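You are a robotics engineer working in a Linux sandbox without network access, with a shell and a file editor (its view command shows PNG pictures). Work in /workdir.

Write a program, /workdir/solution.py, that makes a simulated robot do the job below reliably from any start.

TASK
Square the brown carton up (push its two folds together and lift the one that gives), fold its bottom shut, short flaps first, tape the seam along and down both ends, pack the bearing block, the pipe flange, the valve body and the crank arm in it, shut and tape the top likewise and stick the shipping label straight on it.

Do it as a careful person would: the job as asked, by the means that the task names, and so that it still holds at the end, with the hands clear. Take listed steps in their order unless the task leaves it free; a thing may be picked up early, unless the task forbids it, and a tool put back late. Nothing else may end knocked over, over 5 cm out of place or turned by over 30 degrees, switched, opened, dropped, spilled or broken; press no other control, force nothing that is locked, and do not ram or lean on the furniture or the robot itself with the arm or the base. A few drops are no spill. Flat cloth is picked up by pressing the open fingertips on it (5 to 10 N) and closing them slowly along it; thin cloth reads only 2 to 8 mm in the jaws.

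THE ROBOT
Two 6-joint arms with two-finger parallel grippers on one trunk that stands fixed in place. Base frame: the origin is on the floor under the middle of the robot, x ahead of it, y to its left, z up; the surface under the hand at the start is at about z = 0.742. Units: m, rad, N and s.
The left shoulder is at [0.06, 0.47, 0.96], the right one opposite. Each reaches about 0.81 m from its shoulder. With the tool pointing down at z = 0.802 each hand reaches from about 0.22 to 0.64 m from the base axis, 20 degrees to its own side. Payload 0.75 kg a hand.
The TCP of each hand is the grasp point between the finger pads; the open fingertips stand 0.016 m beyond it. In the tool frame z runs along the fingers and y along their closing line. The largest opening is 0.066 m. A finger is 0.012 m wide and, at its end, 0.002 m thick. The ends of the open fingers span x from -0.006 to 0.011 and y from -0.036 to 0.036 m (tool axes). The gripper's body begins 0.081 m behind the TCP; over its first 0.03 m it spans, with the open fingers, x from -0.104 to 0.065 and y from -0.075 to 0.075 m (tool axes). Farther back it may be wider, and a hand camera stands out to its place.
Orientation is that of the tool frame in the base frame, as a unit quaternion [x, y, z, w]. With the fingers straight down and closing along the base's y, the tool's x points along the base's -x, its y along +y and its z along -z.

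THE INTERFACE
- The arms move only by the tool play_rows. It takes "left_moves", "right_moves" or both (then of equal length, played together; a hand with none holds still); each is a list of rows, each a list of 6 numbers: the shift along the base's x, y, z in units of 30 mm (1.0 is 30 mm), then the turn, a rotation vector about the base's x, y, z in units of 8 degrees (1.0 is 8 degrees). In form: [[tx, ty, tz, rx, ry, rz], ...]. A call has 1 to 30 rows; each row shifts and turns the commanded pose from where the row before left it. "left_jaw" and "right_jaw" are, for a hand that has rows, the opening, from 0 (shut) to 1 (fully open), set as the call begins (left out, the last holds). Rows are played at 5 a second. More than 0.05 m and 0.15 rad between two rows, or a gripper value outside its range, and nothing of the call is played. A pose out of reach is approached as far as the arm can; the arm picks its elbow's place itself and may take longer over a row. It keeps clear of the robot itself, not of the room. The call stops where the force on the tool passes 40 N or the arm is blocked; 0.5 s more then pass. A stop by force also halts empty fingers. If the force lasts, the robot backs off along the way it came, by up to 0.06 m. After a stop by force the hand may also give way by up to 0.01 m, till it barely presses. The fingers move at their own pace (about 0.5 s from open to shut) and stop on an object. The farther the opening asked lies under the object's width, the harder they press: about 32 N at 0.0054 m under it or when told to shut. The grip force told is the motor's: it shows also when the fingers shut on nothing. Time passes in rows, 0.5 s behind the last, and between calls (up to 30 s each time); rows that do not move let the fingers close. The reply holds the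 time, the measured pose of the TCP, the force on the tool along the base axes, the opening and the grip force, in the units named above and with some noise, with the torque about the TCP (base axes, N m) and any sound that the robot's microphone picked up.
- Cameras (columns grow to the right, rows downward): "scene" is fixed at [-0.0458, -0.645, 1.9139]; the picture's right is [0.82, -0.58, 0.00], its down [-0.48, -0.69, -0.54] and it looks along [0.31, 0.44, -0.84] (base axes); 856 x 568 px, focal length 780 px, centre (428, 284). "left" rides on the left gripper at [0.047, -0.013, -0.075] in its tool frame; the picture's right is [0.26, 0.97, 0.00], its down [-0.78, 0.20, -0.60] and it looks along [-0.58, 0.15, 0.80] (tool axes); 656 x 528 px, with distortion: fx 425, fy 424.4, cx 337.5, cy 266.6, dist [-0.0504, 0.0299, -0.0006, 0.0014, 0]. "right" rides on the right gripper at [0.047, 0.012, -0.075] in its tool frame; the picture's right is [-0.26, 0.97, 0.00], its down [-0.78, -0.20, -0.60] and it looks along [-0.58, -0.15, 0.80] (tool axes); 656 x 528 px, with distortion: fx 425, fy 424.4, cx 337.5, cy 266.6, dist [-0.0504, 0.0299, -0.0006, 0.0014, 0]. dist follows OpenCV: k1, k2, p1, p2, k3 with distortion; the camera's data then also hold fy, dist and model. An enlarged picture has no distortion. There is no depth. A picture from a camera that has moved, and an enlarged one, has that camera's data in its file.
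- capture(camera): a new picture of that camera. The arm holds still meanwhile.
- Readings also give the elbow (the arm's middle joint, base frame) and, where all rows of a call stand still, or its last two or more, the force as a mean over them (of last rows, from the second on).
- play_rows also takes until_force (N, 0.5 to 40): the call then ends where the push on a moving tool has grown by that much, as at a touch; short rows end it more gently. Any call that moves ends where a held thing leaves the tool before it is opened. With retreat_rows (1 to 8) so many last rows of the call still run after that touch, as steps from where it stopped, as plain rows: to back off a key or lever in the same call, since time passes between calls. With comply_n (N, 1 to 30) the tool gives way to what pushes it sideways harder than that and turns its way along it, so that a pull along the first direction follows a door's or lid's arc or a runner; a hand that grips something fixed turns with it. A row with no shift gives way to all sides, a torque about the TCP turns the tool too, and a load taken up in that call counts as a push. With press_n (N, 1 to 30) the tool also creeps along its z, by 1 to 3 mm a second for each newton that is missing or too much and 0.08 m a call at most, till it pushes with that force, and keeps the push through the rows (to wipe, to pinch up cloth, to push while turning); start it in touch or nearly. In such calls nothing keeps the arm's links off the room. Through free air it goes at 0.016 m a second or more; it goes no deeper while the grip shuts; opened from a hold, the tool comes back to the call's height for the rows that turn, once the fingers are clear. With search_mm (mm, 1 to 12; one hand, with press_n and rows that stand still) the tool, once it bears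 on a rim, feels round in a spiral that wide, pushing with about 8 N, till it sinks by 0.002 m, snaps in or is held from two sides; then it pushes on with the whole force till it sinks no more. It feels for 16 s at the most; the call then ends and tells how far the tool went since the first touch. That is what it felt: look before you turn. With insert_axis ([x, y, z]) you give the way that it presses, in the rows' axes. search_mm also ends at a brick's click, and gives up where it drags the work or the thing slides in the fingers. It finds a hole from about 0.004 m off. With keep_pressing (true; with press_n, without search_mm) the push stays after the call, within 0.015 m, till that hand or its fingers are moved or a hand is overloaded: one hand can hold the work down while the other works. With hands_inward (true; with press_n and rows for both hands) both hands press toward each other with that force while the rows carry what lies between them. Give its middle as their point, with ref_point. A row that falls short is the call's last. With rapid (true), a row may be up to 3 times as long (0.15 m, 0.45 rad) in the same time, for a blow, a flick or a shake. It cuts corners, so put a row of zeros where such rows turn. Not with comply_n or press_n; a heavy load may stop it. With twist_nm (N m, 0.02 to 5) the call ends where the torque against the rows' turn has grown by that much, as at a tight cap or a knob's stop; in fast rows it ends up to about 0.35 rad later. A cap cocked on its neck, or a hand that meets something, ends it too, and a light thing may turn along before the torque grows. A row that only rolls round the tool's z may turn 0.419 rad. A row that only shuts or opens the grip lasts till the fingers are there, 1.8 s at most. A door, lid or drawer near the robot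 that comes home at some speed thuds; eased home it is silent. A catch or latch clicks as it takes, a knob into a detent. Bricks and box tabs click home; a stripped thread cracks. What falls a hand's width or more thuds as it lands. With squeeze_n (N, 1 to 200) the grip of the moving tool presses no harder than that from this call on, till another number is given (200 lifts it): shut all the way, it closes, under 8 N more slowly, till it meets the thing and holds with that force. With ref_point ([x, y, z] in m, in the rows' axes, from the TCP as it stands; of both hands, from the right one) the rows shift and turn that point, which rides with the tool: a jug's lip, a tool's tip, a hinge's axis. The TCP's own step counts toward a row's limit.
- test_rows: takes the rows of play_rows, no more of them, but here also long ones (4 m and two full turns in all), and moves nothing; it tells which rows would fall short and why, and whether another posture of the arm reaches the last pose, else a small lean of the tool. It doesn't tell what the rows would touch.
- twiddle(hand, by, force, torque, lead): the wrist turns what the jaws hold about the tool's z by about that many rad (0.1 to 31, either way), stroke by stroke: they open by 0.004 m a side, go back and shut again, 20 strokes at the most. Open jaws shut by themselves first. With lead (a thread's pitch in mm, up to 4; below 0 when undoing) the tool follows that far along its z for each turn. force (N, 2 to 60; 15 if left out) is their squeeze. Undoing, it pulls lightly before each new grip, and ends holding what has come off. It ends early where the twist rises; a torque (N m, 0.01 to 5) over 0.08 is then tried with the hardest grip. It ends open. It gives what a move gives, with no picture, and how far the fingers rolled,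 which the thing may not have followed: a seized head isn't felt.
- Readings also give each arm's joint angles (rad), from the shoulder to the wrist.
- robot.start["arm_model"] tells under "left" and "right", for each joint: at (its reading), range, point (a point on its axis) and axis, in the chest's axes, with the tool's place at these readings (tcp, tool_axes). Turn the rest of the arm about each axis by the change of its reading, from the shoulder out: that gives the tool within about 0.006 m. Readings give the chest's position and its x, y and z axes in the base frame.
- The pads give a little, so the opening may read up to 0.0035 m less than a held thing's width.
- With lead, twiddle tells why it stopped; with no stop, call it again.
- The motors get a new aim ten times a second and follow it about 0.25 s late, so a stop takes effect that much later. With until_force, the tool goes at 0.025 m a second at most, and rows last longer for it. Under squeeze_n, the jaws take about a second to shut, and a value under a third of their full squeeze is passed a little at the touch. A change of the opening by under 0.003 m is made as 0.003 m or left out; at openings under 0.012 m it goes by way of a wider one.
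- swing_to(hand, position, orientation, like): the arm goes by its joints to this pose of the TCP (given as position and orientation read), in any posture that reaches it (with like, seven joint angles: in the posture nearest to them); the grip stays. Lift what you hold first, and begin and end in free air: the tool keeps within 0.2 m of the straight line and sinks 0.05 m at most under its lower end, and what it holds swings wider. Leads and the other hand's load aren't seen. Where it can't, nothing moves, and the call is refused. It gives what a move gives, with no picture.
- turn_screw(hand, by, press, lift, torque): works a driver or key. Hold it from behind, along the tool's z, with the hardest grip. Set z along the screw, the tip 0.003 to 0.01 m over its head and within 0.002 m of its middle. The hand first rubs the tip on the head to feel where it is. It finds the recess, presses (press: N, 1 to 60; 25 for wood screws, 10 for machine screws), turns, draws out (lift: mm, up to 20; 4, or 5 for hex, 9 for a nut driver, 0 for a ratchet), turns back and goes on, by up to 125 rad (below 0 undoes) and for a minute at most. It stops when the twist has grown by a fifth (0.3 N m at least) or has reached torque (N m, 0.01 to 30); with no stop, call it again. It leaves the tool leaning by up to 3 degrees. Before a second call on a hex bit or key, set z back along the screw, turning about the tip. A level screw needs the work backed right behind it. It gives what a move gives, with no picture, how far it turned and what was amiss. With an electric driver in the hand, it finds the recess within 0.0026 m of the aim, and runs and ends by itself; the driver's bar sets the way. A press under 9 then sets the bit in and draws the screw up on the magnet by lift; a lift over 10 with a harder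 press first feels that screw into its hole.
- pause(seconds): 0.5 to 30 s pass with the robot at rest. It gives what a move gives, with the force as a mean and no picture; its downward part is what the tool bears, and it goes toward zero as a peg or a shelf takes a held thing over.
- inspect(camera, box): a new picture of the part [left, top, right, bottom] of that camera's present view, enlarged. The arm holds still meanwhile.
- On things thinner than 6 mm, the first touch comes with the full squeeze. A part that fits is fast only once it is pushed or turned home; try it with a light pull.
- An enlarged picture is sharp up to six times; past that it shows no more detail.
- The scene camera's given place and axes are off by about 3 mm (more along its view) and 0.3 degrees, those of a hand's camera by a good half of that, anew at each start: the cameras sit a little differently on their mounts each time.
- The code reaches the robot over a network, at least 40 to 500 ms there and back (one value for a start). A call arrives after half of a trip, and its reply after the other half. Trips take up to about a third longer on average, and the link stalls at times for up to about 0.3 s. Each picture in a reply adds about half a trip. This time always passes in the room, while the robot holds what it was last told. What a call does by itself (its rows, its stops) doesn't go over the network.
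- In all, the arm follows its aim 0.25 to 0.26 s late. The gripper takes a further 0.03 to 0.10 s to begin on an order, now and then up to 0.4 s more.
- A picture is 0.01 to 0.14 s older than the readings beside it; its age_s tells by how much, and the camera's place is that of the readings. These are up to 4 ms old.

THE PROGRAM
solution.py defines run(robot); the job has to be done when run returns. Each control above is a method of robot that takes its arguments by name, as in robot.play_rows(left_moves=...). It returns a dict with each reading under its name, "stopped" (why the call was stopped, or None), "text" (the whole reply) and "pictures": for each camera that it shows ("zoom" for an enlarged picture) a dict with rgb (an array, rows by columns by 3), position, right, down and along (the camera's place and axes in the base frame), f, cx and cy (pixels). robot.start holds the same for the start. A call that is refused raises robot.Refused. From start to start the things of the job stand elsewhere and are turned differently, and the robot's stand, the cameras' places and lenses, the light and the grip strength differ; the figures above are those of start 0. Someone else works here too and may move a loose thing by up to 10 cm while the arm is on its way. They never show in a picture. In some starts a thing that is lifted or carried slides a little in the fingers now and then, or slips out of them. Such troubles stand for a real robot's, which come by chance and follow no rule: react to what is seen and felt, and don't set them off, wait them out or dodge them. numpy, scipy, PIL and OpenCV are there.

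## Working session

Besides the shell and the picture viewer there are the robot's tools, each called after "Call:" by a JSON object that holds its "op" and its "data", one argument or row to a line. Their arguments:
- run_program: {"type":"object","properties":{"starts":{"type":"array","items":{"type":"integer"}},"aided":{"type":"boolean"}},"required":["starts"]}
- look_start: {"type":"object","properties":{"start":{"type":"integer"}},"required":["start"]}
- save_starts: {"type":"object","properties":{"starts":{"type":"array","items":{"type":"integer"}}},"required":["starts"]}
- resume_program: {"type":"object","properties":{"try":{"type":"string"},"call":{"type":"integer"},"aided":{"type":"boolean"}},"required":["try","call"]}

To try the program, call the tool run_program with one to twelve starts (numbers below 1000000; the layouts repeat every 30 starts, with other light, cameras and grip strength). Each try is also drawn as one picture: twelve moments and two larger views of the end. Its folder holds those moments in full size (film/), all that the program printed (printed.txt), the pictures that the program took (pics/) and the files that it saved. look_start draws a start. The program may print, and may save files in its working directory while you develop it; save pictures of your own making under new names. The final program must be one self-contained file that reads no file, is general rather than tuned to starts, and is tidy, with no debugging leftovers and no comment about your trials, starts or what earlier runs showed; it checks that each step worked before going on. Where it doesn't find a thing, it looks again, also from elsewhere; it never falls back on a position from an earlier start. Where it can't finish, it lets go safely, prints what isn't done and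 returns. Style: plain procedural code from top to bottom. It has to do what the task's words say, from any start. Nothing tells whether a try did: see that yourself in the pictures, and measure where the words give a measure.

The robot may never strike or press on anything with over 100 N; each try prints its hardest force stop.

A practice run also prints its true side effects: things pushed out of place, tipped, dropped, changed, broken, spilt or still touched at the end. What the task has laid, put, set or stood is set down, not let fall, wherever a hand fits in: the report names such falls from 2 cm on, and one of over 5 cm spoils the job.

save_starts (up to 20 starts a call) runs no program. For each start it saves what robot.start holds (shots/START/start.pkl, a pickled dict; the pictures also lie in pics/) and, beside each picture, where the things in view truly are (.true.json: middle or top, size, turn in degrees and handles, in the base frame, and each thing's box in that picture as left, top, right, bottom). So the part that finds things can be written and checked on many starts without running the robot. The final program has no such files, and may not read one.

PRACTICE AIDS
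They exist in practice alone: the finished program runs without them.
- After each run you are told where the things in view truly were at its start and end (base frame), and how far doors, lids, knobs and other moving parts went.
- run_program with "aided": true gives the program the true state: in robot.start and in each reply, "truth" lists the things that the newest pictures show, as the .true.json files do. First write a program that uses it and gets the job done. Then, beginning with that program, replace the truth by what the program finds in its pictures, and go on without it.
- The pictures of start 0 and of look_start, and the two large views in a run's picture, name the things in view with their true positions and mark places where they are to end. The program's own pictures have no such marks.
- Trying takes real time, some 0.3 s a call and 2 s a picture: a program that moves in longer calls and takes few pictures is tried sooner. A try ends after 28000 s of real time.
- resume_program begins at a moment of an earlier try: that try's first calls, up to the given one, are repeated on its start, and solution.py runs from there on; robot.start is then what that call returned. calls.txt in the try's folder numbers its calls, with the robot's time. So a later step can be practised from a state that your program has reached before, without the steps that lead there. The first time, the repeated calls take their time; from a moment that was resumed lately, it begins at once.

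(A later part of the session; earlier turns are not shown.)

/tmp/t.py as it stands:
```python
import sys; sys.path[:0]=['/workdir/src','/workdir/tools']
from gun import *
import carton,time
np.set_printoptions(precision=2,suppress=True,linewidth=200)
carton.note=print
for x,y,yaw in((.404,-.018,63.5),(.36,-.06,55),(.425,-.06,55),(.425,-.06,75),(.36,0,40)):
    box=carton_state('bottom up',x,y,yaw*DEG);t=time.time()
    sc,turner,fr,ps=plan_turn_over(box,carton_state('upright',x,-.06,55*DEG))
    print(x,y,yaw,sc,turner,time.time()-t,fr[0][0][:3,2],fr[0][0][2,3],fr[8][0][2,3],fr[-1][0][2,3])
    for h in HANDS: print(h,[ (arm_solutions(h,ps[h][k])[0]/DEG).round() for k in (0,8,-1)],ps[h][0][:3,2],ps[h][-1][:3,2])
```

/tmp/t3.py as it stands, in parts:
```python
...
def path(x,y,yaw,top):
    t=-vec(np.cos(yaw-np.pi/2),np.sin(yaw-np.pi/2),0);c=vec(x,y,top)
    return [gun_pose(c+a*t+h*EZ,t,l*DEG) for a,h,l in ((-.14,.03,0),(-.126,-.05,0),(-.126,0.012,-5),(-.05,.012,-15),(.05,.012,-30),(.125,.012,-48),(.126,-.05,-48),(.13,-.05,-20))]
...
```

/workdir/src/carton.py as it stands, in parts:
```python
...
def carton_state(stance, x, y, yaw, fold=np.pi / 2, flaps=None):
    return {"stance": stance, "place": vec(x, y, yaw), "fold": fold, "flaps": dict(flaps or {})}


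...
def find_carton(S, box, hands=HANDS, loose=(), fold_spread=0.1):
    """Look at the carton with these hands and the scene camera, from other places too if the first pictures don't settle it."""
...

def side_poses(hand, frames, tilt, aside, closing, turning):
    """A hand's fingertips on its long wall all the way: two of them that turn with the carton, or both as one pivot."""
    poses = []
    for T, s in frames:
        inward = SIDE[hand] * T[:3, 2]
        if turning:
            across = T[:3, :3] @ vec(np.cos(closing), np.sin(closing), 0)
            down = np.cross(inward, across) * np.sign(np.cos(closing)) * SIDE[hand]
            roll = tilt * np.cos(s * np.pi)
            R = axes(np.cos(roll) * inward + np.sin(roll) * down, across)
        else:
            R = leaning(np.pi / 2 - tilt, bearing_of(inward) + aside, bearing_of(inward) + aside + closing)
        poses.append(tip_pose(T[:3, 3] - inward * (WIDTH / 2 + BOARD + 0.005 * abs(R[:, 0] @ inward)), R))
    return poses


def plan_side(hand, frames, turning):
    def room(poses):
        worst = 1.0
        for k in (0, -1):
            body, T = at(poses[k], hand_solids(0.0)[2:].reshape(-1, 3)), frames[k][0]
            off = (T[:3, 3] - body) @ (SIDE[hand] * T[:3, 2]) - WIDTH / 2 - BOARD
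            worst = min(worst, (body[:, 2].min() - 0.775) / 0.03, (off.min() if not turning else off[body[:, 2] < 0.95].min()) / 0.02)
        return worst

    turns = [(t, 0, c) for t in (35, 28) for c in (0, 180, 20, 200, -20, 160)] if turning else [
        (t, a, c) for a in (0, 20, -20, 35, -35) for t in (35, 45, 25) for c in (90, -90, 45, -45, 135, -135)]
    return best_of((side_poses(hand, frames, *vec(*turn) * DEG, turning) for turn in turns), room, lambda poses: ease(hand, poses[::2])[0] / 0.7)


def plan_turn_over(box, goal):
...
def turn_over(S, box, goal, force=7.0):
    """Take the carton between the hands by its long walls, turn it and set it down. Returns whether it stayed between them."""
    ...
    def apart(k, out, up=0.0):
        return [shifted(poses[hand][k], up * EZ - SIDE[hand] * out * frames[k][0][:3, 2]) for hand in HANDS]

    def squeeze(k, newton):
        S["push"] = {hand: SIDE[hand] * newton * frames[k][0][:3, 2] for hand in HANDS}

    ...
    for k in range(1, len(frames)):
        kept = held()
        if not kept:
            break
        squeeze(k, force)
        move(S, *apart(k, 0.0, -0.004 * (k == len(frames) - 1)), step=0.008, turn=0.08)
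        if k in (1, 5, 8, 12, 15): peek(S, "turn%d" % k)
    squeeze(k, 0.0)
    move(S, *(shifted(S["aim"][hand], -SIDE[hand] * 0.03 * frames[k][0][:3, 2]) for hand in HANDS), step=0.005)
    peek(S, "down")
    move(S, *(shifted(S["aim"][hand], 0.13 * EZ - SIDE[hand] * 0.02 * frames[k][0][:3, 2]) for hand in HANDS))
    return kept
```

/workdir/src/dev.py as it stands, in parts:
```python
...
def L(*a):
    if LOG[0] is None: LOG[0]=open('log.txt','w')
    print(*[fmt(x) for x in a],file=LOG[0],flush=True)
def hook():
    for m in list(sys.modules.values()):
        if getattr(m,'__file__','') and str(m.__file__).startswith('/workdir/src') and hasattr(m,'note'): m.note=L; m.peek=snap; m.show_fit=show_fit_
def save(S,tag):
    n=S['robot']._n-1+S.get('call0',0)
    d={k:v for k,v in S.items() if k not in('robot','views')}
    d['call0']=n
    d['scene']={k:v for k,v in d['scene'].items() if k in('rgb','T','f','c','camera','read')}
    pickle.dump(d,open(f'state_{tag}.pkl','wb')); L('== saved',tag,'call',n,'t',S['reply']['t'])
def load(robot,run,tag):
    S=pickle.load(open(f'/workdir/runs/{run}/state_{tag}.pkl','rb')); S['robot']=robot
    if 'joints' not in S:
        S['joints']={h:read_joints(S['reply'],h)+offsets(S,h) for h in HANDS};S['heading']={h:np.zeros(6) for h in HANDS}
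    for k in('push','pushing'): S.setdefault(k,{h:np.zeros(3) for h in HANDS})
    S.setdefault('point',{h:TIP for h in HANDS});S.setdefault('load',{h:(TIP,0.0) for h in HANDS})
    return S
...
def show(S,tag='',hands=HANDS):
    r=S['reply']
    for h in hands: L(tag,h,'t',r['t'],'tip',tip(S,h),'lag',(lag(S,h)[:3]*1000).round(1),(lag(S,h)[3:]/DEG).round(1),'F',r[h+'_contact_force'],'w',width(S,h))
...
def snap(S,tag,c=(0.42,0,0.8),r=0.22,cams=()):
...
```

```bash
cd /workdir; cat src/vision.py; cat src/dev.py
```

```text
from geom import *

# ---------------------------------------------------------------- pictures

# The calibration: shift and turn of the scene camera, then for each arm six joint offsets and its camera's shift and turn.
ERRORS_AT = {"left": 6, "right": 18}
ARM_SPREAD = np.concatenate([vec(0.8, 0.5, 0.6, 2.5, 2.0, 2.5) * DEG, np.full(3, 0.002), np.full(3, 0.2 * DEG)])
ERRORS_SPREAD = np.concatenate([np.full(3, 0.004), np.full(3, 0.3 * DEG), ARM_SPREAD, ARM_SPREAD])
BOX_CORNERS = np.array([[i, j, k] for i in (0, 1) for j in (0, 1) for k in (0, 1)], float)
BOX_EDGES = [(a, a + b) for a in range(8) for b in (1, 2, 4) if not a & b]


def block(low, high):
    return np.asarray(low, float) + BOX_CORNERS * (np.asarray(high, float) - low)


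def make_view(S, camera, picture, reply):
    """A picture without distortion, with its camera's true pose and a mask of what the robot hides."""
    rgb = picture["rgb"]
    f, cx, cy = float(picture["f"]), float(picture["cx"]), float(picture["cy"])
    if "dist" in picture:
        K = np.array([[f, 0, cx], [0, picture["fy"], cy], [0, 0, 1]])
        rgb = cv2.undistort(rgb, K, np.asarray(picture["dist"], float), None,
                            np.array([[f, 0, cx], [0, f, cy], [0, 0, 1]]))
    u, _, vt = np.linalg.svd(np.column_stack([picture["right"], picture["down"], picture["along"]]))
    soft = cv2.GaussianBlur(rgb.astype(np.float32), (0, 0), 0.7)
    log = np.log(soft + 6)
    view = {"camera": camera, "rgb": rgb, "soft": soft, "f": f, "c": vec(cx, cy), "read": pose(picture["position"], u @ vt),
            "red": log[..., 0] - log[..., 1], "blue": log[..., 2] - log[..., 1], "light": log[..., 1],
            "jitter": np.repeat([0.0005, 0.0008] if camera == "scene" else [0.001, 0.004], 3)}
    if camera != "scene":
        view["joints"] = read_joints(reply, camera)
    view["T"] = camera_pose(view, S["errors"])[0]
    hidden = np.zeros(rgb.shape[:2], np.uint8)
    for hand in HANDS:
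        k = ERRORS_AT[hand]
        solids = robot_solids(hand, read_joints(reply, hand) + S["errors"][k:k + 6], reply[hand + "_grip_width"])
        for solid in solids[:2] if hand == camera else solids:
            paint(hidden, view, solid)
    view["hidden"] = cv2.dilate(hidden, np.ones((9, 9), np.uint8))
    return view


def read_joints(reply, hand):
    return np.delete(np.array(reply[hand + "_joint angles"], float), 2)


def project(view, points, T=None):
    T = view["T"] if T is None else T
    q = (np.asarray(points, float) - T[:3, 3]) @ T[:3, :3]
    return q[..., :2] / np.maximum(q[..., 2:], 0.005) * view["f"] + view["c"]


def back_project(view, pixels, z):
    rays = np.concatenate([(np.asarray(pixels, float) - view["c"]) / view["f"], np.ones(np.shape(pixels)[:-1] + (1,))], -1)
    rays = rays @ view["T"][:3, :3].T
    return view["T"][:3, 3] + rays * ((z - view["T"][2, 3]) / rays[..., 2:])


def paint(mask, view, points, T=None, value=1):
    """Fill the outline of a convex solid, cut off just in front of the camera."""
    T = view["T"] if T is None else T
    depth = (points - T[:3, 3]) @ T[:3, 2] - 0.012
    if depth.max() <= 0:
        return
    if depth.min() < 0:
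        a, b, da, db = points[depth > 0], points[depth <= 0], depth[depth > 0], depth[depth <= 0]
        share = (da[:, None] / (da[:, None] - db[None]))[..., None]
        points = np.vstack([a, (a[:, None] + share * (b[None] - a[:, None])).reshape(-1, 3)])
    uv = np.clip(project(view, points, T), -30000, 30000)
    cv2.fillConvexPoly(mask, cv2.convexHull(np.round(uv * 8).astype(np.int32)), value, cv2.LINE_8, 3)


def sample(image, uv):
    uv = np.asarray(uv, np.float32)
    flat = uv.reshape(-1, 1, 2)
    parts = [cv2.remap(image, flat[i:i + 30000], None, cv2.INTER_LINEAR, borderMode=cv2.BORDER_REPLICATE)
             for i in range(0, len(flat), 30000)]
    return np.concatenate(parts).reshape(uv.shape[:-1] + image.shape[2:])


def ramp(x, low, high):
    return np.clip((x - low) / (high - low), 0, 1).astype(np.float32)


def colour(view, name):
    if name not in view:
        r, b = view["red"], view["blue"]
        if name == "card":
            view[name] = ramp(r - b, 0.18, 0.42) * ramp(r, 0.0, 0.1)
        elif name == "not bench":
            view[name] = ramp(r, -0.32, -0.12)
    return view[name]


def finger_solids(width):
    solids = []
    for s in (1, -1):
        tip = block((-0.002, -0.001, 0.017), (0.011, 0.004, 0.017))[::2]
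        root = block((-0.020, -0.001, -0.060), (0.028, 0.028, -0.060))[::2]
        solids.append((np.vstack([tip, root]) + vec(0, width / 2, 0)) * vec(1, s, 1))
    return solids


def outline_samples(view, T, solids, spacing):
    """Points on the outline of a set of blocks: corner numbers, the share between them and the outward normal."""
    h, w = view["hidden"].shape
    mask = np.zeros((h, w), np.uint8)
    for solid in solids:
        paint(mask, view, solid, T)
    corners = solids.reshape(-1, 3)
    ahead = (corners - T[:3, 3]) @ T[:3, 2] > 0.02
    uv = project(view, corners, T)
    found = []
    for k in range(len(solids)):
        own = uv[8 * k:8 * k + 8]
        for a, b in BOX_EDGES:
            d = own[b] - own[a]
            length = np.hypot(*d)
            if length < spacing or not (ahead[8 * k + a] and ahead[8 * k + b]):
                continue
            n = vec(d[1], -d[0]) / length
            off = ((own - own[a]) @ n)[ahead[8 * k:8 * k + 8]]
            if off.max() > 1e-3:
                if off.min() < -1e-3:
                    continue
                n = -n
            count = min(int(length / spacing), 200)
            share = (np.arange(count) + 0.5) / count
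            found.append(np.column_stack([np.full(count, 8 * k + a), np.full(count, 8 * k + b), share, np.tile(n, (count, 1))]))
    if not found:
        return np.zeros((0, 5))
    s = np.vstack(found)
    p = project(view, edge_points(corners, s), T)
    keep = (p[:, 0] > 4) & (p[:, 0] < w - 5) & (p[:, 1] > 4) & (p[:, 1] < h - 5)
    s, p = s[keep], p[keep]
    keep = np.ones(len(s), bool)
    for step in (1.8, 3.5):
        q = np.round(p + step * s[:, 3:]).astype(int)
        keep &= mask[q[:, 1], q[:, 0]] == 0
    q = np.round(p).astype(int)
    return s[keep & (view["hidden"][q[:, 1], q[:, 0]] == 0)]


def edge_points(corners, s):
    a, b = corners[s[:, 0].astype(int)], corners[s[:, 1].astype(int)]
    return a + s[:, 2:3] * (b - a)


def find_edges(view, name, p, n, span):
    """Along each normal, the offset of the nearest clear step from the colour to anything else, and its strength."""
    steps = np.arange(-int(span) - 3, int(span) + 3.01, 1.0)
    line = p[:, None] + steps[None, :, None] * n[:, None]
    score = sample(colour(view, name), line)
    hidden = sample(view["hidden"].astype(np.float32), line)
    fall = (score[:, :-6] + score[:, 1:-5] + score[:, 2:-4] - score[:, 4:-2] - score[:, 5:-1] - score[:, 6:]) / 3
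    fall *= (hidden[:, :-6] + hidden[:, 6:]) < 0.01
    best = np.argmax(fall * (1 - 0.35 * np.abs(steps[3:-3]) / span), 1)
    strength = fall[np.arange(len(p)), best]
    offset = steps[3:-3][best]
    fine = np.arange(-3, 3.01, 0.5)
    rgb = sample(view["soft"], p[:, None] + (offset[:, None] + fine)[..., None] * n[:, None])
    slope = np.linalg.norm(rgb[:, 2:] - rgb[:, :-2], axis=2) ** 3 + 1e-6
    return offset + (slope @ fine[1:-1]) / slope.sum(1), strength


def camera_pose(view, errors):
    """Where the camera truly is, and how each calibration number shifts and turns it."""
    J = np.zeros((6, len(errors)))
    if view["camera"] == "scene":
        J[:, :6] = np.eye(6)
        T = view["read"]
        return pose(T[:3, 3] + errors[:3], rot(errors[3:6]) @ T[:3, :3]), J
    hand, k = view["camera"], ERRORS_AT[view["camera"]]
    tool, points, dirs = arm_chain(hand, view["joints"] + errors[k:k + 6])
    mount = inv(arm_chain(hand, view["joints"])[0]) @ view["read"]
    T = tool @ pose(mount[:3, 3] + errors[k + 6:k + 9], rot(errors[k + 9:k + 12]) @ mount[:3, :3])
    J[:3, k:k + 6] = np.cross(dirs, T[:3, 3] - points).T
    J[3:, k:k + 6] = dirs.T
    J[:3, k + 6:k + 9] = J[3:, k + 9:k + 12] = tool[:3, :3]
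    return T, J


def fit_outlines(S, model, start, sigma, views, spans=(24, 14, 8, 5, 4), spacing=6, learn=False):
    """Fit the numbers of a model to the outlines seen in the views; model(x) is a list of (colour, blocks).

    Returns the numbers, their spread and, for each view, the count of outline points and of those that agree
    with the picture. With learn, the calibration is fitted along with the model and kept."""
    start, sigma = np.asarray(start, float), np.asarray(sigma, float)
    n, m = len(start), len(S["errors"]) if learn else 0
    centre = np.concatenate([start, S["errors"][:m], np.zeros(6 * len(views))])
    prior = np.diag(np.concatenate([sigma, np.ones(m)] + [v["jitter"] for v in views]) ** -2.0)
    prior[n:n + m, n:n + m] = np.linalg.inv(S["errors cov"])[:m, :m]
    z, H, counts = centre.copy(), prior, np.zeros((len(views), 2), int)
    for span in spans:
        groups = model(z[:n])
        nudged = [model(z[:n] + 1e-3 * sigma * e) for e in np.eye(n)]
        rows, misses, trusts, owners = [], [], [], []
        for i, view in enumerate(views):
            T, chain = camera_pose(view, z[n:n + m] if learn else S["errors"])
            own = slice(n + m + 6 * i, n + m + 6 * i + 6)
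            T = view["T"] = pose(T[:3, 3] + z[own][:3], rot(z[own][3:]) @ T[:3, :3])
            for g, (name, solids) in enumerate(groups):
                s = outline_samples(view, T, solids, spacing)
                if not len(s):
                    continue
                X = edge_points(solids.reshape(-1, 3), s)
                p, normal = project(view, X), s[:, 3:]
                offset, strength = find_edges(view, name, p, normal, span * max(1.0, view["f"] / 1100))
                depth = (X - T[:3, 3]) @ T[:3, 2]
                slope = np.column_stack([normal * view["f"], -np.sum(normal * (p - view["c"]), 1)]) / depth[:, None] @ T[:3, :3].T
                J = np.zeros((len(s), len(z)))
                for k in range(n):
                    J[:, k] = np.sum(slope * (edge_points(nudged[k][g][1].reshape(-1, 3), s) - X), 1) / (1e-3 * sigma[k])
                J[:, own] = -np.hstack([slope, np.cross(X - T[:3, 3], slope)])
                J[:, n:n + m] = J[:, own] @ chain[:, :m]
                coarse = max(1.0, view["f"] / 1100)
                rows.append(J / coarse)
                misses.append(-offset / coarse)
                trusts.append(ramp(strength, 0.2, 0.5))
                owners.append(np.full(len(s), i))
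        if not rows:
            break
        J, r, trust, owner = np.vstack(rows), np.concatenate(misses), np.concatenate(trusts), np.concatenate(owners)
        step = np.zeros(len(z))
        for scale in np.maximum(span / vec(1.5, 2.5, 3.5, 4.5), 0.8):
            weight = trust / (1 + ((r + J @ step) / scale) ** 2) ** 2 / (4 * scale ** 2)
            H = J.T @ (weight[:, None] * J) + prior
            step = -np.linalg.solve(H, J.T @ (weight * r) + prior @ (z - centre))
        z = z + step
        good = (np.abs(r + J @ step) < 2.0) & (trust > 0.3)
        counts = np.array([[np.sum(owner == i), np.sum(good[owner == i])] for i in range(len(views))])
    cov = np.linalg.inv(H)
    if learn:
        S["errors"], S["errors cov"] = z[n:n + m], cov[n:n + m, n:n + m]
    return z[:n], np.sqrt(np.diag(cov)[:n]), counts


def ground_map(view, image, z, xs, ys):
    """An image of the view laid on the level z, and where that level is seen."""
    X, Y = np.meshgrid(xs, ys, indexing="ij")
    points = np.stack([X, Y, np.full_like(X, z)], -1)
    uv = project(view, points).astype(np.float32)
    seen = cv2.remap(1 - view["hidden"], uv, None, cv2.INTER_NEAREST) > 0
    seen &= (points - view["T"][:3, 3]) @ view["T"][:3, 2] > 0.03
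    return cv2.remap(image, uv, None, cv2.INTER_LINEAR), seen


def robot_solids(hand, q, width):
    """Rough blocks round an arm, for telling which parts of a picture it hides."""
    tool, points, dirs = arm_chain(hand, q)
    solids = [at(tool, s) for s in finger_solids(width)]
    solids.append(at(tool, block((-0.045, -0.078, -0.125), (0.045, 0.078, -0.058))))
    solids.append(at(tool, block((-0.125, -0.030, -0.150), (0.070, 0.035, -0.060))))
    solids.append(at(tool, block((-0.050, -0.045, -0.230), (0.045, 0.045, -0.110))))
    for a, b in ((points[1], points[2]), (points[2], points[3])):
        solids.append(at(pose(a, axes(b - a, dirs[1])), block((-0.06, -0.05, -0.04), (0.045, 0.05, np.linalg.norm(b - a) + 0.02))))
    solids.append(shoulder(hand) + block((-0.10, -0.10, -0.13), (0.10, 0.10, 0.03)))
    return solids


# ---------------------------------------------------------------- the carton

LENGTH, WIDTH, BOARD, FLAP = 0.220, 0.150, 0.0035, 0.0764
HALF_LONG, HALF_SHORT = 0.0506, 0.0468
WALLS = ("front", "right", "back", "left")


def wall_frames(fold):
    """Frames on the walls' inner faces: x along the wall, y towards the top flaps, z into the carton.

    The carton's own frame lies in the middle of the front wall's inner face."""
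    frames, T = {}, pose((-LENGTH / 2, 0, 0))
    for k, wall in enumerate(WALLS):
        size = WIDTH if k % 2 else LENGTH
        frames[wall] = T @ pose((size / 2, 0, 0))
        T = T @ pose((size, 0, 0), ry(-(np.pi - fold if k % 2 else fold)))
    return frames


def flap_frame(frames, wall, end, angle):
    """Frame on a flap's crease, with end * y running out to its tip; end is -1 for the bottom, 1 for the top."""
    half = HALF_SHORT if wall in ("left", "right") else HALF_LONG
    return frames[wall] @ pose((0, end * half, -BOARD / 2), rot(EX * end * angle))


def carton_solids(T, fold, flaps):
    frames, solids = wall_frames(fold), []
    for k, wall in enumerate(WALLS):
        size, half = (WIDTH / 2, HALF_SHORT) if k % 2 else (LENGTH / 2, HALF_LONG)
        solids.append(at(T @ frames[wall], block((-size, -half, -BOARD), (size, half, 0))))
        for end in (-1, 1):
            solids.append(at(T @ flap_frame(frames, wall, end, flaps.get((wall, end), 0.0)),
                             block((-size + 0.0025, 0, -BOARD / 2), (size - 0.0025, end * FLAP, BOARD / 2))))
    return np.array(solids)
import pickle,sys,os,json
import motion
from motion import *
LOG=[None]
def fmt(x):
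    if isinstance(x,np.ndarray): return np.round(x,4).tolist() if x.dtype.kind=='f' else x.tolist()
    if isinstance(x,(float,np.floating)): return round(float(x),4)
    if isinstance(x,(tuple,list)): return [fmt(y) for y in x]
    if isinstance(x,dict): return {k:fmt(y) for k,y in x.items()}
    return x
def L(*a):
    if LOG[0] is None: LOG[0]=open('log.txt','w')
    print(*[fmt(x) for x in a],file=LOG[0],flush=True)
def hook():
    for m in list(sys.modules.values()):
        if getattr(m,'__file__','') and str(m.__file__).startswith('/workdir/src') and hasattr(m,'note'): m.note=L; m.peek=snap; m.show_fit=show_fit_
def save(S,tag):
    n=S['robot']._n-1+S.get('call0',0)
    d={k:v for k,v in S.items() if k not in('robot','views')}
    d['call0']=n
    d['scene']={k:v for k,v in d['scene'].items() if k in('rgb','T','f','c','camera','read')}
    pickle.dump(d,open(f'state_{tag}.pkl','wb')); L('== saved',tag,'call',n,'t',S['reply']['t'])
def load(robot,run,tag):
    S=pickle.load(open(f'/workdir/runs/{run}/state_{tag}.pkl','rb')); S['robot']=robot
    if 'joints' not in S:
        S['joints']={h:read_joints(S['reply'],h)+offsets(S,h) for h in HANDS};S['heading']={h:np.zeros(6) for h in HANDS}
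    for k in('push','pushing'): S.setdefault(k,{h:np.zeros(3) for h in HANDS})
    S.setdefault('point',{h:TIP for h in HANDS});S.setdefault('load',{h:(TIP,0.0) for h in HANDS})
    return S
def truth(r):
    return {t['name'].replace('brown carton ',''):t for t in r.get('truth',[])}
def show(S,tag='',hands=HANDS):
    r=S['reply']
    for h in hands: L(tag,h,'t',r['t'],'tip',tip(S,h),'lag',(lag(S,h)[:3]*1000).round(1),(lag(S,h)[3:]/DEG).round(1),'F',r[h+'_contact_force'],'w',width(S,h))
def angles(S,tag='',r=None):
    t=truth(r or S['reply'])
    c=t.get('brown carton',{})
    L(tag,'carton',c.get('centre'),c.get('yaw'),c.get('tilt'),' '.join(sorted(''.join(w[0] if w!='back' else 'k' for w in k.split())+'=%g'%v['now'] for k,v in t.items() if 'now' in v and (abs(v['now'])>0.9))))
def snap(S,tag,c=(0.42,0,0.8),r=0.22,cams=()):
    uv=project(S['scene'],np.array(c)+block((-r*0.7,-r,-0.06),(r*0.7,r,r*0.5)))
    h,w=S['scene']['rgb'].shape[:2]
    k=min(1,max(np.ptp(uv[:,0])/w,np.ptp(uv[:,1])/h,1/6));size=k*vec(w,h)
    co=np.clip((uv.min(0)+uv.max(0)-size)/2,0,vec(w,h)-size)
    rr=S['robot'].inspect(camera='scene',box=[int(v) for v in (*co,*(co+size))])
    S['snapn']=S.get('snapn',0)+1
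    cv2.imwrite(f"s_{S['snapn']:03d}_{tag}.png",rr['pictures']['zoom']['rgb'][...,::-1])
    for cam in cams:
        cv2.imwrite(f"s_{S['snapn']:03d}_{tag}_{cam}.png",S['robot'].capture(camera=cam)['pictures'][cam]['rgb'][...,::-1])
    if 'truth' in rr: angles(S,tag,rr)
    return rr
def fold(S,tag='',cams=()):
    t=truth(snap(S,tag,cams=cams))
    return t['left wall']['now'] if 'left wall' in t else t['right wall']['now'] if 'right wall' in t else 180-t['back wall']['now']
def draw(v,groups):
    im=v['rgb'].copy()
    im[v['hidden']>0]=im[v['hidden']>0]//2+np.array([0,0,60],'u1')
    for name,sol in groups:
        s=outline_samples(v,v['T'],sol,3)
        if len(s):
            for p in project(v,edge_points(sol.reshape(-1,3),s)): cv2.circle(im,(int(round(p[0])),int(round(p[1]))),1,(255,0,255),-1)
    return im
NF=[0]
def show_fit_(views,groups):
    NF[0]+=1
    cv2.imwrite(f'f_{NF[0]:03d}.png',np.hstack([cv2.resize(draw(v,groups),(int(v['rgb'].shape[1]*400/v['rgb'].shape[0]),400),interpolation=cv2.INTER_AREA) for v in views])[...,::-1])
```

```bash
cd /workdir; cat src/flaps.py src/gun.py src/survey.py; cat tools/last.sh
```

```text
from carton import *

# ---------------------------------------------------------------- folding the upper flaps of the standing carton

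LONG_FLAP = {"left": "back", "right": "front"}
CREASE_MOMENT = {"left": 0.20, "right": 0.20, "front": 0.29, "back": 0.29}
SPRING_BACK = 57 * DEG
HOLD_OPENING = 0.040


def crease(box, wall, angle=0.0):
    """Frame on an upper flap's crease: x along it, -y out to the flap's tip, z out of its inner face."""
    return front_frame(box) @ flap_frame(wall_frames(box["fold"]), wall, -1, angle)


def on_flap(box, wall, degrees, out, along=0.0, off=0.0):
    """A point by a flap's outer face."""
    return at(crease(box, wall, degrees * DEG), (along, -out, -BOARD / 2 - off))


def flap_push(box, wall, degrees, out):
    bent = np.clip((degrees * DEG - box["flaps"].get((wall, -1), 0.0)) / SPRING_BACK, 0, 1)
    return crease(box, wall, degrees * DEG)[:3, 2] * CREASE_MOMENT[wall] * bent / out


def with_flaps(box, angle, *walls):
    return box | {"flaps": box["flaps"] | {(wall, -1): angle for wall in walls}}


def solids_without(box, *walls):
    keep = [3 * k + n for k, wall in enumerate(WALLS) for n in range(3) if n != 1 or wall not in walls]
    return box_solids(box)[keep]


def finger_turns(tilts, towards):
    """Tool axes to choose from, those that lean the given way first."""
    first = bearing_of(towards)
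    return [leaning(tilt * DEG, first + aside * DEG, first + closing * DEG)
            for aside in (0, 30, -30, 60, -60, 90, -90, 120, -120, 150, -150, 180) for tilt in tilts for closing in range(0, 360, 30)]


def room_for(T, others, opening=0.0):
    return clearance(at(T, hand_solids(opening)), others)


def short_flap_steps(box, wall, R, along):
    """Poses and pushes: over the flap, down behind it, round to level and on into the carton."""
    marks = ((0, 0.115, 0, 0.028), (0, 0.060, 0, 0.024), (0, 0.060, 0, 0.006), (15, 0.060, 0, 0.004), (30, 0.060, 0, 0.003), (45, 0.058, 0.2, 0.002),
             (60, 0.055, 0.6, 0.002), (75, 0.048, 0.9, 0.001), (90, 0.036, 1, 0), (108, 0.030, 1, 0), (124, 0.032, 1, 0), (138, 0.036, 1, 0.001))
    return [(tip_pose(on_flap(box, wall, a, out, share * along, off), R), flap_push(box, wall, a, out)) for a, out, share, off in marks]


def plan_short_flaps(box):
    plans, worst, others = {}, 1.0, solids_without(box, "left", "right")
    for hand in ("right", "left"):
        options = [short_flap_steps(box, hand, R, along) for R in finger_turns((12, 24), crease(box, hand)[:3, 2])
                   if ease(hand, [tip_pose(on_flap(box, hand, 0, 0.06, 0, 0.02), R)])[0] > 0.1 and abs(R[:, 1] @ crease(box, hand)[:3, 2]) > 0.8
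                   for along in (0.0, 0.02, -0.02, 0.04, -0.04)]
        plans[hand], score = best_of(options, lambda steps: ease(hand, [T for T, _ in steps[::3] + steps[-1:]])[0] / 0.6,
                                     lambda steps: room_for(steps[-1][0], others) / 0.008, lambda steps: room_for(steps[6][0], others) / 0.008,
                                     lambda steps: 0.5 + room_for(steps[1][0], box_solids(box)) / 0.008)
        if plans[hand] is None:
            return plans, -1.0
        note("short", hand, score, plans[hand][0][0][:3, 2], plans[hand][0][0][:3, 1], at(inv(crease(box, hand)), at(plans[hand][-1][0], TIP)))
        others, worst = np.concatenate([others, at(plans[hand][-1][0], hand_solids(0.0))]), min(worst, score)
    return plans, worst


def come_to_flaps(S, plans, jaws):
    travel(S, *([T for T, _ in plans[hand]] for hand in HANDS), floor=plans["right"][0][0][2, 3], jaws=jaws)
    move(S, *(plans[hand][1][0] for hand in HANDS), step=0.02)
    settle(S, *HANDS)
    peek(S, "start")


def fold_short_flaps(S, box):
    """Both hands fold a short flap each, and bend it far in, since it springs back."""
    plans, _ = plan_short_flaps(box)
    come_to_flaps(S, plans, {"left": 0.0, "right": 0.0})
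    bear_along(S, {hand: plans[hand][2:6] for hand in HANDS})
    peek(S, "45")
    bear_along(S, {hand: plans[hand][6:9] for hand in HANDS})
    peek(S, "90")
    bear_along(S, {hand: plans[hand][9:] + plans[hand][-1:] for hand in HANDS})
    peek(S, "bent")
    rest(S, 12)
    S["push"] = {hand: np.zeros(3) for hand in HANDS}
    move(S, *([plans[hand][8][0], shifted(plans[hand][7][0], 0.09 * EZ)] for hand in HANDS), step=0.015)
    peek(S, "free")


def long_flap_steps(box, wall, R, marks, ahead=0.0):
    """Poses and pushes for marks of angle, distance from the crease, place along it and gap."""
    shift, sense = crease(box, wall)[:3, 2] * ahead, 1 if wall == "front" else -1
    return [(tip_pose(on_flap(box, wall, a, out, sense * along, off) + shift, R), flap_push(box, wall, a, out)) for a, out, along, off in marks]


def plan_long_flaps(box):
    """The left jaws straddle their flap, so that they end with a finger on each; the right flap goes down ahead of them."""
    length, across = crease(box, "front")[:3, 0], crease(box, "back")[:3, 2]
    marks = [(0, 0.115, -0.062, 0.018), (0, 0.060, -0.062, 0.018)] + [
        (a, 0.060 - a / 45000, -0.062, 0.002 + a / 45000) for a in (0, 14, 28, 40, 40, 40, 42, 58, 74, 90)]
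    options = [long_flap_steps(box, "back", axes(np.sin(tilt * DEG) * length - np.cos(tilt * DEG) * EZ, s * across), marks, HOLD_OPENING / 2)
               for tilt in (45, 37, 53, 30) for s in (1, -1)]
    left, a = best_of(options, lambda steps: ease("left", [T for T, _ in steps[::2]])[0] / 0.6)
    marks = [(0, 0.115, -0.058, 0.028), (0, 0.060, -0.058, 0.024), (0, 0.060, -0.058, 0.006), (14, 0.060, -0.058, 0.004), (28, 0.060, -0.058, 0.003),
             (40, 0.058, -0.055, 0.003), (57, 0.054, -0.042, 0.002), (74, 0.050, -0.028, 0.001)] + [(90, 0.045, -0.018, 0.0)] * 4
    options = [long_flap_steps(box, "front", R, marks) for R in finger_turns((36, 48), -across)[:120]]
    right, b = best_of(options, lambda steps: ease("right", [T for T, _ in steps[::4]])[0] / 0.6,
                       *(lambda steps, k=k: room_for(steps[k][0], at(left[k][0], hand_solids(HOLD_OPENING))) / 0.025 for k in (11, 5)),
                       lambda steps: room_for(steps[1][0], box_solids(box)) / 0.012)
    note("long", a, b, left[0][0][:3, 2], right[0][0][:3, 2], right[0][0][:3, 1])
    return {"left": left, "right": right}, min(a, b)


def fold_long_flaps(S, box):
    """Both hands fold a long flap each; the left one stays, holding both."""
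    plans, _ = plan_long_flaps(box)
    come_to_flaps(S, plans, {"left": HOLD_OPENING, "right": 0.0})
    bear_along(S, {hand: plans[hand][2:] for hand in HANDS}, most=4.0)
    peek(S, "90")
    S["push"] = {"left": -13 * EZ, "right": np.zeros(3)}
    move(S, [S["aim"]["left"]] * 3, S["aim"]["right"])
    go(S, "right", shifted(S["aim"]["right"], 0.06 * EZ - 0.04 * S["aim"]["right"][:3, 2]), step=0.015)
    peek(S, "held")
from flaps import *

# ---------------------------------------------------------------- the tape gun

# The gun's frame lies in the middle of its outline as it lies on the bench: x from the handle to the roller, z out of the hub.
GUN_Z = 0.769
ROLLER, ROLLER_RADIUS = vec(0.1415, -0.050, 0.0), 0.012
GRIP = vec(-0.050, -0.018, -0.002)


def gun_grip(tilt):
    """The tool in the gun's frame, once the gun has swung down in the jaws by this much."""
    return pose(GRIP, ry(-tilt) @ axes(-EZ, -EY))


def gun_pose(roller, way, lean):
    """The gun with its roller at a point and rolling a way; its handle trails by the lean."""
    R = np.column_stack([-EZ, -way, np.cross(EZ, way)]) @ rz(-lean)
    return pose(roller - R @ ROLLER, R)


def gun_pickup(G):
    """The grip on the lying gun, askew as little as the wrist allows."""
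    options = [G @ turned(turned(gun_grip(tilt * DEG), EX * roll * DEG, GRIP), -EZ * yaw * DEG, GRIP)
               for roll, yaw in sorted(((r, y) for r in range(-12, 13, 2) for y in range(0, 13, 2)), key=lambda a: abs(a[0]) + 1.2 * a[1]) for tilt in (0, 8, -8)]
    return best_of(options, lambda T: ease("right", [T])[0] / 0.3)


GUN_WEIGHT, GUN_MIDDLE = 3.0, vec(0.025, -0.005, -0.003)
END = LENGTH / 2 + BOARD


def heard(S, sound):
    return any(sound in line for line in S["reply"]["text"].split("\n") if line.startswith("heard"))


def roller_at(S, run):
    """Where the roller is by the joints: along the seam, beside it and over the top."""
    return at(inv(run["frame"]), at(tool(S, "right"), S["point"]["right"]))


def roll_to(S, run, place, lean, push):
    """Aim the roller at a place with a push, both in the seam's frame; a side push keeps it on the seam. Returns how far it stays behind."""
    frame = run["frame"]
    S["push"]["right"] = frame[:3, :3] @ (push + run["aside"] * EY)
    if go(S, "right", gun_pose(at(frame, place), frame[:3, 0], lean * DEG) @ run["grip"], step=0.007, turn=0.05):
        raise Trouble("the tape gun is blocked")
    behind = place - roller_at(S, run)
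    run["aside"] = np.clip(run["aside"] + 0.15 * 1000 * behind[1], -3.0, 3.0)
    note("roll", place * 1000, lean, push, "lag", behind * 1000, run["aside"], [l for l in S["reply"]["text"].split("\n") if l.startswith("heard")], width(S, "right"))
    return behind


def roll_on(S, run, normal, press, until, leans):
    """Roll on over a face till the given place, bearing on it with a set force and pulling as hard as the tape needs."""
    ahead = np.cross(normal, EY)
    place = roller_at(S, run) * vec(1, 0, 1)
    count = max(1, int(np.ceil((until - place @ ahead) / 0.013)))
    step = (until - place @ ahead) / count * ahead
    for lean in np.linspace(*leans, count + 1)[1:]:
        behind = roll_to(S, run, place + step, lean, press * normal + run["drag"] * ahead)
        place = place + step - 0.6 * np.clip(behind @ normal, -0.008, 0.008) * normal
        run["drag"] = np.clip(run["drag"] + (0.09 if ahead[0] else 0.18) * 1000 * behind @ ahead, 0.0, 6.0)


def round_corner(S, run, normal, press, lean, past, limit):
    """Creep on along a face till the push takes the roller round the edge."""
    ahead = np.cross(normal, EY)
    start = roller_at(S, run) * vec(1, 0, 1)
    for distance in np.arange(0.004, limit, 0.004):
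        if -roll_to(S, run, start + distance * ahead, lean, press * normal + run["drag"] * ahead) @ normal > past:
            return
    raise Trouble("the tape gun doesn't come round the carton's edge")


def laying_poses(G, grip):
    """The hand's way to lay the hanging gun down at G: the head first, then the handle, which swings in the jaws."""
    droop = np.arctan2(grip[0, 2], -grip[2, 2])
    head, poses = vec(0.150, -0.045, -0.029), []
    for s in np.linspace(1, 0, 7):
        gun = G @ turned(np.eye(4), EY * s * (droop - 18 * DEG), head)
        poses.append(pose(at(gun, grip[:3, 3]), gun[:3, :3] @ gun_grip(s * droop)[:3, :3]))
    return [shifted(poses[0], 0.09 * EZ)] + poses
from motion import *

# ---------------------------------------------------------------- the flat carton and the calibration

FLAT_FOLD = 2 * DEG
MAT_SIZE = vec(0.304, 0.423)
GRID_X, GRID_Y = np.arange(0.10, 0.80, 0.004), np.arange(-0.55, 0.45, 0.004)


def lying(x, y, yaw):
    """The carton on its front wall; at yaw 0 its top flaps point away from the robot."""
    return pose((x, y, MAT_Z + BOARD), rz(yaw - np.pi / 2))


def best_rectangle(score, size, yaws):
    """Middle, yaw and mean score of the rectangle that covers the most of a ground map."""
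    best, cell = (-np.inf,), GRID_X[1] - GRID_X[0]
    reach_ = int(np.hypot(*size) / 2 / cell) + 1
    X, Y = np.mgrid[-reach_:reach_ + 1, -reach_:reach_ + 1] * cell
    for yaw in yaws:
        inside = (np.abs(X * np.cos(yaw) + Y * np.sin(yaw)) < size[0] / 2) & (np.abs(Y * np.cos(yaw) - X * np.sin(yaw)) < size[1] / 2)
        total = cv2.filter2D(score, -1, inside.astype(np.float32) / inside.sum(), borderType=cv2.BORDER_CONSTANT)
        i, j = np.unravel_index(np.argmax(total), total.shape)
        if total[i, j] > best[0]:
            best = (total[i, j], vec(GRID_X[i], GRID_Y[j]), yaw)
    return best[1], best[2], best[0]


def mean_map(views, name, z):
    total, count = np.zeros((len(GRID_X), len(GRID_Y)), np.float32), 0
    for view in views:
        image, seen = ground_map(view, colour(view, name), z, GRID_X, GRID_Y)
        total, count = total + (2 * image - 1) * seen, count + seen
    return (total / np.maximum(count, 1)).astype(np.float32)


def flat_model(x):
    return [("card", carton_solids(lying(*x[:3]), FLAT_FOLD, {}))]


def guess_flat(views):
    middle, yaw, score = best_rectangle(mean_map(views, "card", 0.75), (0.25, 0.37), np.arange(-60, 61, 3) * DEG)
    return vec(*(middle + WIDTH / 2 * vec(-np.sin(yaw), np.cos(yaw))), yaw), score


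def viewing_pose(hand, target, distance, R):
    """The pose with these axes at which the free part of the hand's picture is centred on the target."""
    s = SIDE[hand]
    return pose(target - R @ (unit(vec(-0.42, 0.08 * s, 0.88)) * distance + vec(0.047, -0.012 * s, -0.075)), R)


def survey_poses(hand, target):
    s, poses = SIDE[hand], []
    for tilt, towards, yaw, distance in ((15, 50, -75, 0.40), (35, 20, -100, 0.36), (10, 70, -25, 0.40), (40, 85, -40, 0.33),
                                         (25, 60, 25, 0.38), (20, 45, 70, 0.36)):
        T = viewing_pose(hand, target, distance, leaning(tilt * DEG, -s * towards * DEG, np.pi / 2 + s * yaw * DEG))
        T[0, 3], T[2, 3] = np.clip(T[0, 3], 0.22, 0.5), max(T[2, 3], 0.92)
        while reach(hand, T) > 0.57:
            T = shifted(T, 0.01 * unit((shoulder(hand) - T[:3, 3]) * vec(1, 1, 0)))
        poses.append(T)
    return poses


def survey(S):
    """Find the flat carton and calibrate the cameras and the joints on it and on the mat."""
    first = [make_view(S, camera, picture, S["reply"]) for camera, picture in S["robot"].start["pictures"].items()]
    move(S, parked("left"), parked("right"), jaws={"left": JAW, "right": JAW})
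    S["scene"] = look(S, "scene")
    x, score = guess_flat(first + [S["scene"]])
    note("guess", x, score)
    middle = at(lying(*x), (WIDTH / 2, 0, 0))
    views = [look_closely(S, middle + block((-0.2, -0.27, 0), (0.2, 0.27, 0)))]
    for hand in HANDS:
        for T in survey_poses(hand, middle):
            go(S, hand, T)
            rest(S)
            views.append(look(S, hand))
        go(S, hand, parked(hand))
    S["views"] = views
    return calibrate(S, views, x)


def calibrate(S, views, x):
    spread = S["errors cov"]
    x, _, counts = fit_outlines(S, flat_model, x, (0.02, 0.02, 0.08), views, (50, 40, 30, 20, 12, 8, 5), 8, learn=True)
    note("carton", x, counts.T)
    mat = best_rectangle(mean_map(views, "not bench", MAT_Z), MAT_SIZE, [0.0])
    S["errors cov"] = spread
    x, sd, counts = fit_outlines(S, flat_model, x, (0.02, 0.02, 0.08), views, (8, 5, 4, 4), learn=True)
    note("carton", x, sd, counts.T, mat)
    note("errors", S["errors"][:6], S["errors"][6:12] / DEG, S["errors"][12:15], S["errors"][18:24] / DEG, S["errors"][24:27])
    S["flat"] = x
    return x
#!/bin/bash
# usage: last.sh [run] [glob] [cols] [scale] : log + montage of newest run
d=${1:-$(ls -d /workdir/runs/* | tail -1)}; [ -d "$d" ] || d=/workdir/runs/$1; echo $d
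cut -c1-${W:-330} $d/log.txt | tail -${N:-60}
cd $d; f=$(ls ${2:-s_*.png} 2>/dev/null); [ -n "$f" ] && python3 /workdir/tools/mont.py /tmp/m.png ${3:-3} ${4:-0.6} $f
exit 0
```

```bash
cd /workdir; python3 - <<'E'
s=open('src/carton.py').read()
s=s.replace('''def side_poses(hand, frames''','''def inward_of(hand, T):
    return -SIDE[hand] * T[:3, 2]


def side_poses(hand, frames''')
s=s.replace("inward = SIDE[hand] * T[:3, 2]","inward = inward_of(hand, T)")
s=s.replace("down = np.cross(inward, across) * np.sign(np.cos(closing)) * SIDE[hand]","down = T[:3, :3] @ vec(-np.sin(closing), np.cos(closing), 0) * np.sign(np.cos(closing))")
s=s.replace("off = (T[:3, 3] - body) @ (SIDE[hand] * T[:3, 2])","off = (T[:3, 3] - body) @ inward_of(hand, T)")
s=s.replace("up * EZ - SIDE[hand] * out * frames[k][0][:3, 2]","up * EZ - out * inward_of(hand, frames[k][0])")
s=s.replace("{hand: SIDE[hand] * newton * frames[k][0][:3, 2] for","{hand: newton * inward_of(hand, frames[k][0]) for")
s=s.replace("-SIDE[hand] * 0.03 * frames[k][0][:3, 2]","-0.03 * inward_of(hand, frames[k][0])")
s=s.replace("0.13 * EZ - SIDE[hand] * 0.02 * frames[k][0][:3, 2]","0.13 * EZ - 0.02 * inward_of(hand, frames[k][0])")
open('src/carton.py','w').write(s)
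E
python3 /tmp/t.py
```

```text
turn over 1 left [np.float64(0.025826334202346445), np.float64(0.6717601598054486)]
turn over 1 right [1.0, np.float64(-0.45174161915844924)]
turn over -1 left [np.float64(-0.18196092938934888), np.float64(0.6717601598054486)]
turn over -1 right [1.0, np.float64(-0.0743850250901753)]
0.404 -0.018 63.5 0.025826334202346445 left 0.42700982093811035 [0.45 0.89 0.  ] 0.843 0.8775000000000001 0.82035
left [array([  30.,   42.,   85.,   71.,   59., -141.]), array([ 27.,  66.,  53.,  88.,  93., -49.]), array([33., 56., 63., 64., 66., 46.])] [-0.19 -0.82 -0.54] [-0.31 -0.78 -0.54]
right [array([  29.,   32.,  112.,   91.,   58., -140.]), array([  28.,   24.,  118.,   92.,   56., -138.]), array([  27.,   31.,  124.,  103.,   56., -153.])] [-0.13  0.9  -0.42] [ 0.    0.91 -0.42]
turn over 1 left [np.float64(0.025826334202346445), np.float64(0.6429171189409851)]
turn over 1 right [np.float64(0.9943262041255508), np.float64(-0.8119119890827712)]
turn over -1 left [np.float64(0.2164162264238471), np.float64(0.6429171189409851)]
turn over -1 right [np.float64(0.9943262041255508), np.float64(-0.8413421094343424)]
0.36 -0.06 55 0.2164162264238471 left 0.3615849018096924 [0.57 0.82 0.  ] 0.843 0.874 0.82035
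left [array([34., 50., 74., 72., 68., 39.]), array([ 32.,  65.,  56.,  88.,  93., -51.]), array([  34.,   52.,   75.,   73.,   68., -143.])] [-0.37 -0.82 -0.44] [-0.37 -0.82 -0.44]
right [array([ 39.,  16., 138., 125.,  36., -18.]), array([ 39.,   9., 137., 117.,  32.,  -8.]), array([ 39.,  20., 138., 130.,  39., -25.])] [ 0.21  0.79 -0.57] [ 0.21  0.79 -0.57]
turn over 1 left [np.float64(-1.1283516646653138), np.float64(0.6717601598054486)]
turn over 1 right [1.0, np.float64(-0.44923486205630975)]
turn over -1 left [np.float64(-1.1373231321317), np.float64(0.6717601598054486)]
turn over -1 right [1.0, np.float64(-0.26583543203320487)]
0.425 -0.06 55 -0.26583543203320487 right 0.4458005428314209 [0.57 0.82 0.  ] 0.843 0.874 0.82035
left [array([ 33.,  52.,  62.,  62.,  62., -57.]), array([ 33.,  50.,  62.,  60.,  64., -54.]), array([ 33.,  55.,  62.,  63.,  61., -60.])] [-0.21 -0.79 -0.57] [-0.21 -0.79 -0.57]
right [array([ 35.,  23., 134., 141.,  45.,  38.]), array([ 40.,  35., 137., 165.,  83., -68.]), array([  35.,   27.,  133.,  142.,   47., -144.])] [ 0.37  0.82 -0.44] [ 0.37  0.82 -0.44]
turn over 1 left [np.float64(0.025826334202346445), np.float64(0.6717601598054486)]
turn over 1 right [1.0, np.float64(0.025826334202346445)]
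turn over -1 left [np.float64(-0.4767953688506407), np.float64(0.6717601598054486)]
turn over -1 right [1.0, np.float64(0.7808263342023447)]
0.425 -0.06 75 0.7808263342023447 right 0.43613457679748535 [0.26 0.97 0.  ] 0.843 0.874 0.82035
left [array([ 37.,  38.,  91.,  81.,  38., -66.]), array([ 34.,  41.,  78.,  67.,  51., -57.]), array([ 33.,  55.,  62.,  63.,  61., -60.])] [ 0.07 -0.82 -0.57] [-0.21 -0.79 -0.57]
right [array([ 24.,  28., 116.,  88.,  50.,  68.]), array([ 30.,  36., 133., 145.,  81., -64.]), array([  35.,   24.,  130.,  130.,   38., -133.])] [ 0.02  0.84 -0.54] [ 0.31  0.78 -0.54]
turn over 1 left [np.float64(-0.5014330189356216), np.float64(0.6429171189409851)]
turn over 1 right [1.0, np.float64(0.14873746027439416)]
turn over -1 left [np.float64(-0.20726497676854774), np.float64(0.6429171189409851)]
turn over -1 right [1.0, np.float64(-0.6007623785031402)]
0.36 0 40 0.14873746027439416 right 0.4513256549835205 [0.77 0.64 0.  ] 0.843 0.8775000000000001 0.82035
left [array([ 31.,  48.,  71.,  59.,  73., -69.]), array([ 34.,  42.,  77.,  62.,  66., -63.]), array([ 37.,  45.,  82.,  71.,  54., -69.])] [-0.41 -0.71 -0.57] [-0.21 -0.79 -0.57]
right [array([  78.,   27.,  126., -116.,   48.,  -50.]), array([  66.,   34.,  140., -161.,   85.,   68.]), array([  61.,   23.,  144., -161.,   52.,  153.])] [ 0.78  0.44 -0.44] [ 0.64  0.63 -0.44]
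```

```bash
cd /workdir; python3 - <<'E'
s=open('src/carton.py').read()
s=s.replace("roll = tilt * np.cos(s * np.pi)","roll = tilt * np.cos(s * np.pi) + aside")
s=s.replace("(body[:, 2].min() - 0.775) / 0.03","(body[:, 2].min() - 0.755) / 0.025")
s=s.replace("turns = [(t, 0, c) for t in (35, 28) for c in (0, 180, 20, 200, -20, 160)] if turning else [","turns = [(t, a, c) for t, a in ((35, 0), (28, 10), (28, -10), (42, 0)) for c in (0, 180, 20, 200, -20, 160)] if turning else [")
open('src/carton.py','w').write(s)
E
cat > /tmp/t.py <<'E'
import sys; sys.path[:0]=['/workdir/src','/workdir/tools']
from gun import *
import carton,time
np.set_printoptions(precision=2,suppress=True,linewidth=200)
for x in (.36,.39,.425):
  for y in (-.02,-.06):
    row=[]
    for yaw in (50,60,70,80):
      box=carton_state('bottom up',x,y,yaw*DEG)
      r=[]
      for gy in (55,65,75):
        sc,turner,fr,ps=plan_turn_over(box,carton_state('upright',x,-.04,gy*DEG))
        r.append('%5.2f%s'%(sc,turner[0]))
      row.append(' '.join(r))
    print(x,y,' | '.join(row),flush=True)
E
python3 /tmp/t.py
```

```text
0.36 -0.02  0.95l  0.95l  0.95l |  0.95l  0.95l  0.95l |  0.95l  0.98l  1.00l |  0.95l  0.98l  1.00l
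0.36 -0.06  0.81l  0.95l  0.95l |  0.95l  0.95l  0.95l |  0.95l  0.98l  1.00l |  0.95l  0.98l  1.00l
0.39 -0.02  0.16l  0.89l  0.95l |  0.95l  0.95l  0.95l |  0.95l  1.00l  0.99l |  0.95l  1.00l  0.99r
0.39 -0.06 -0.13l  0.89l  0.95l |  0.89l  1.00l  1.00l |  0.95l  1.00l  0.99l |  0.95l  1.00l  0.99r
0.425 -0.02 -0.42l  0.22l  0.78l |  0.21l  0.83l  1.00l |  0.95l  1.00l  0.99l |  0.95l  1.00l  0.99r
0.425 -0.06 -0.30r -0.04l  0.56l |  0.18r  0.64l  0.84l |  0.91l  1.00l  0.99r |  0.95r  1.00l  0.99r
```

```bash
cd /workdir; cat > solution.py <<'E'
import sys
sys.path[:0]=['/workdir/src','/workdir/tools']
from gun import *
from dev import *
hook()
def run(robot):
    S=load(robot,'053_start8','taped')
    L(S['box'])
    show(S)
    box=find_carton(S,S['box'])
    save(S,'found')
    goal=carton_state('upright',.40,-.04,65*DEG)
    L(turn_over(S,box,goal))
    S['box']=goal
    save(S,'over')
    snap(S,'end')
E
tail -30 runs/053_start8/solution.py
```

```text
        L('   ',[(t['name'],t['centre'],t['yaw'],t.get('tilt'),t['handles']) for t in g],'model',(tool(S,'right')@inv(Hd))[:3,3],'roller',roller_at(S,run),lag(S,'right')[:3]*1000,width(S,'right'),read_joints(S['reply'],'right')/DEG)
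    roll_on(S,run,-EZ,5.0,END-0.012,(-3,-66))
    gk('end',c+0.08*way,0.16)
    round_corner(S,run,-EZ,3.5,-66,0.006,0.06)
    gk('corner',c+0.1*way,0.13)
    roll_on(S,run,-EX,3.0,0.055,(-66,-66))
    gk('wall',c+0.1*way,0.13)
    p=roller_at(S,run)*vec(1,0,1)
    for l in (-58,-50,-44,-38,-32,-26):
        roll_to(S,run,p,l,-3.0*EX-EZ)
        if heard(S,'snap'): break
    gk('cut',c+0.1*way,0.13)
    roll_to(S,run,p+vec(.035,0,0),l,np.zeros(3))
    S['push']['left']=np.zeros(3)
    move(S,[S['aim']['left'],shifted(S['aim']['left'],0.04*EZ-0.03*side)],[S['aim']['right'],gun_pose(at(F,(.15,0.03,.05)),way,-30*DEG)@Hd],step=0.015)
    G=pose((.53,-.381,GUN_Z),rz(-8*DEG))
    poses=laying_poses(G,Hd)
    travel(S,right=[shifted(poses[0],0.12*EZ)],floor=1.12)
    snap(S,'near',c=c+0.11*way-0.06*EZ,r=0.1)
    go(S,'right',poses[0]);settle(S,'right')
    go(S,'right',poses[1],step=0.012)
    S['load']['right']=(TIP,0.0);S['point']['right']=TIP
    go(S,'right',poses[2:],step=0.008)
    set_jaw(S,'right',0.05)
    go(S,'right',shifted(poses[-1],0.1*EZ),step=0.02)
    box=find_carton(S,S['box'])
    save(S,'taped')
    T=viewing_pose('right',c-0.11*way-0.04*EZ,0.27,leaning(15*DEG,100*DEG,0));L(reach('right',T))
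    travel(S,right=T);rest(S)
    snap(S,'far',c=c-0.11*way-0.03*EZ,r=0.1,cams=HANDS)
```

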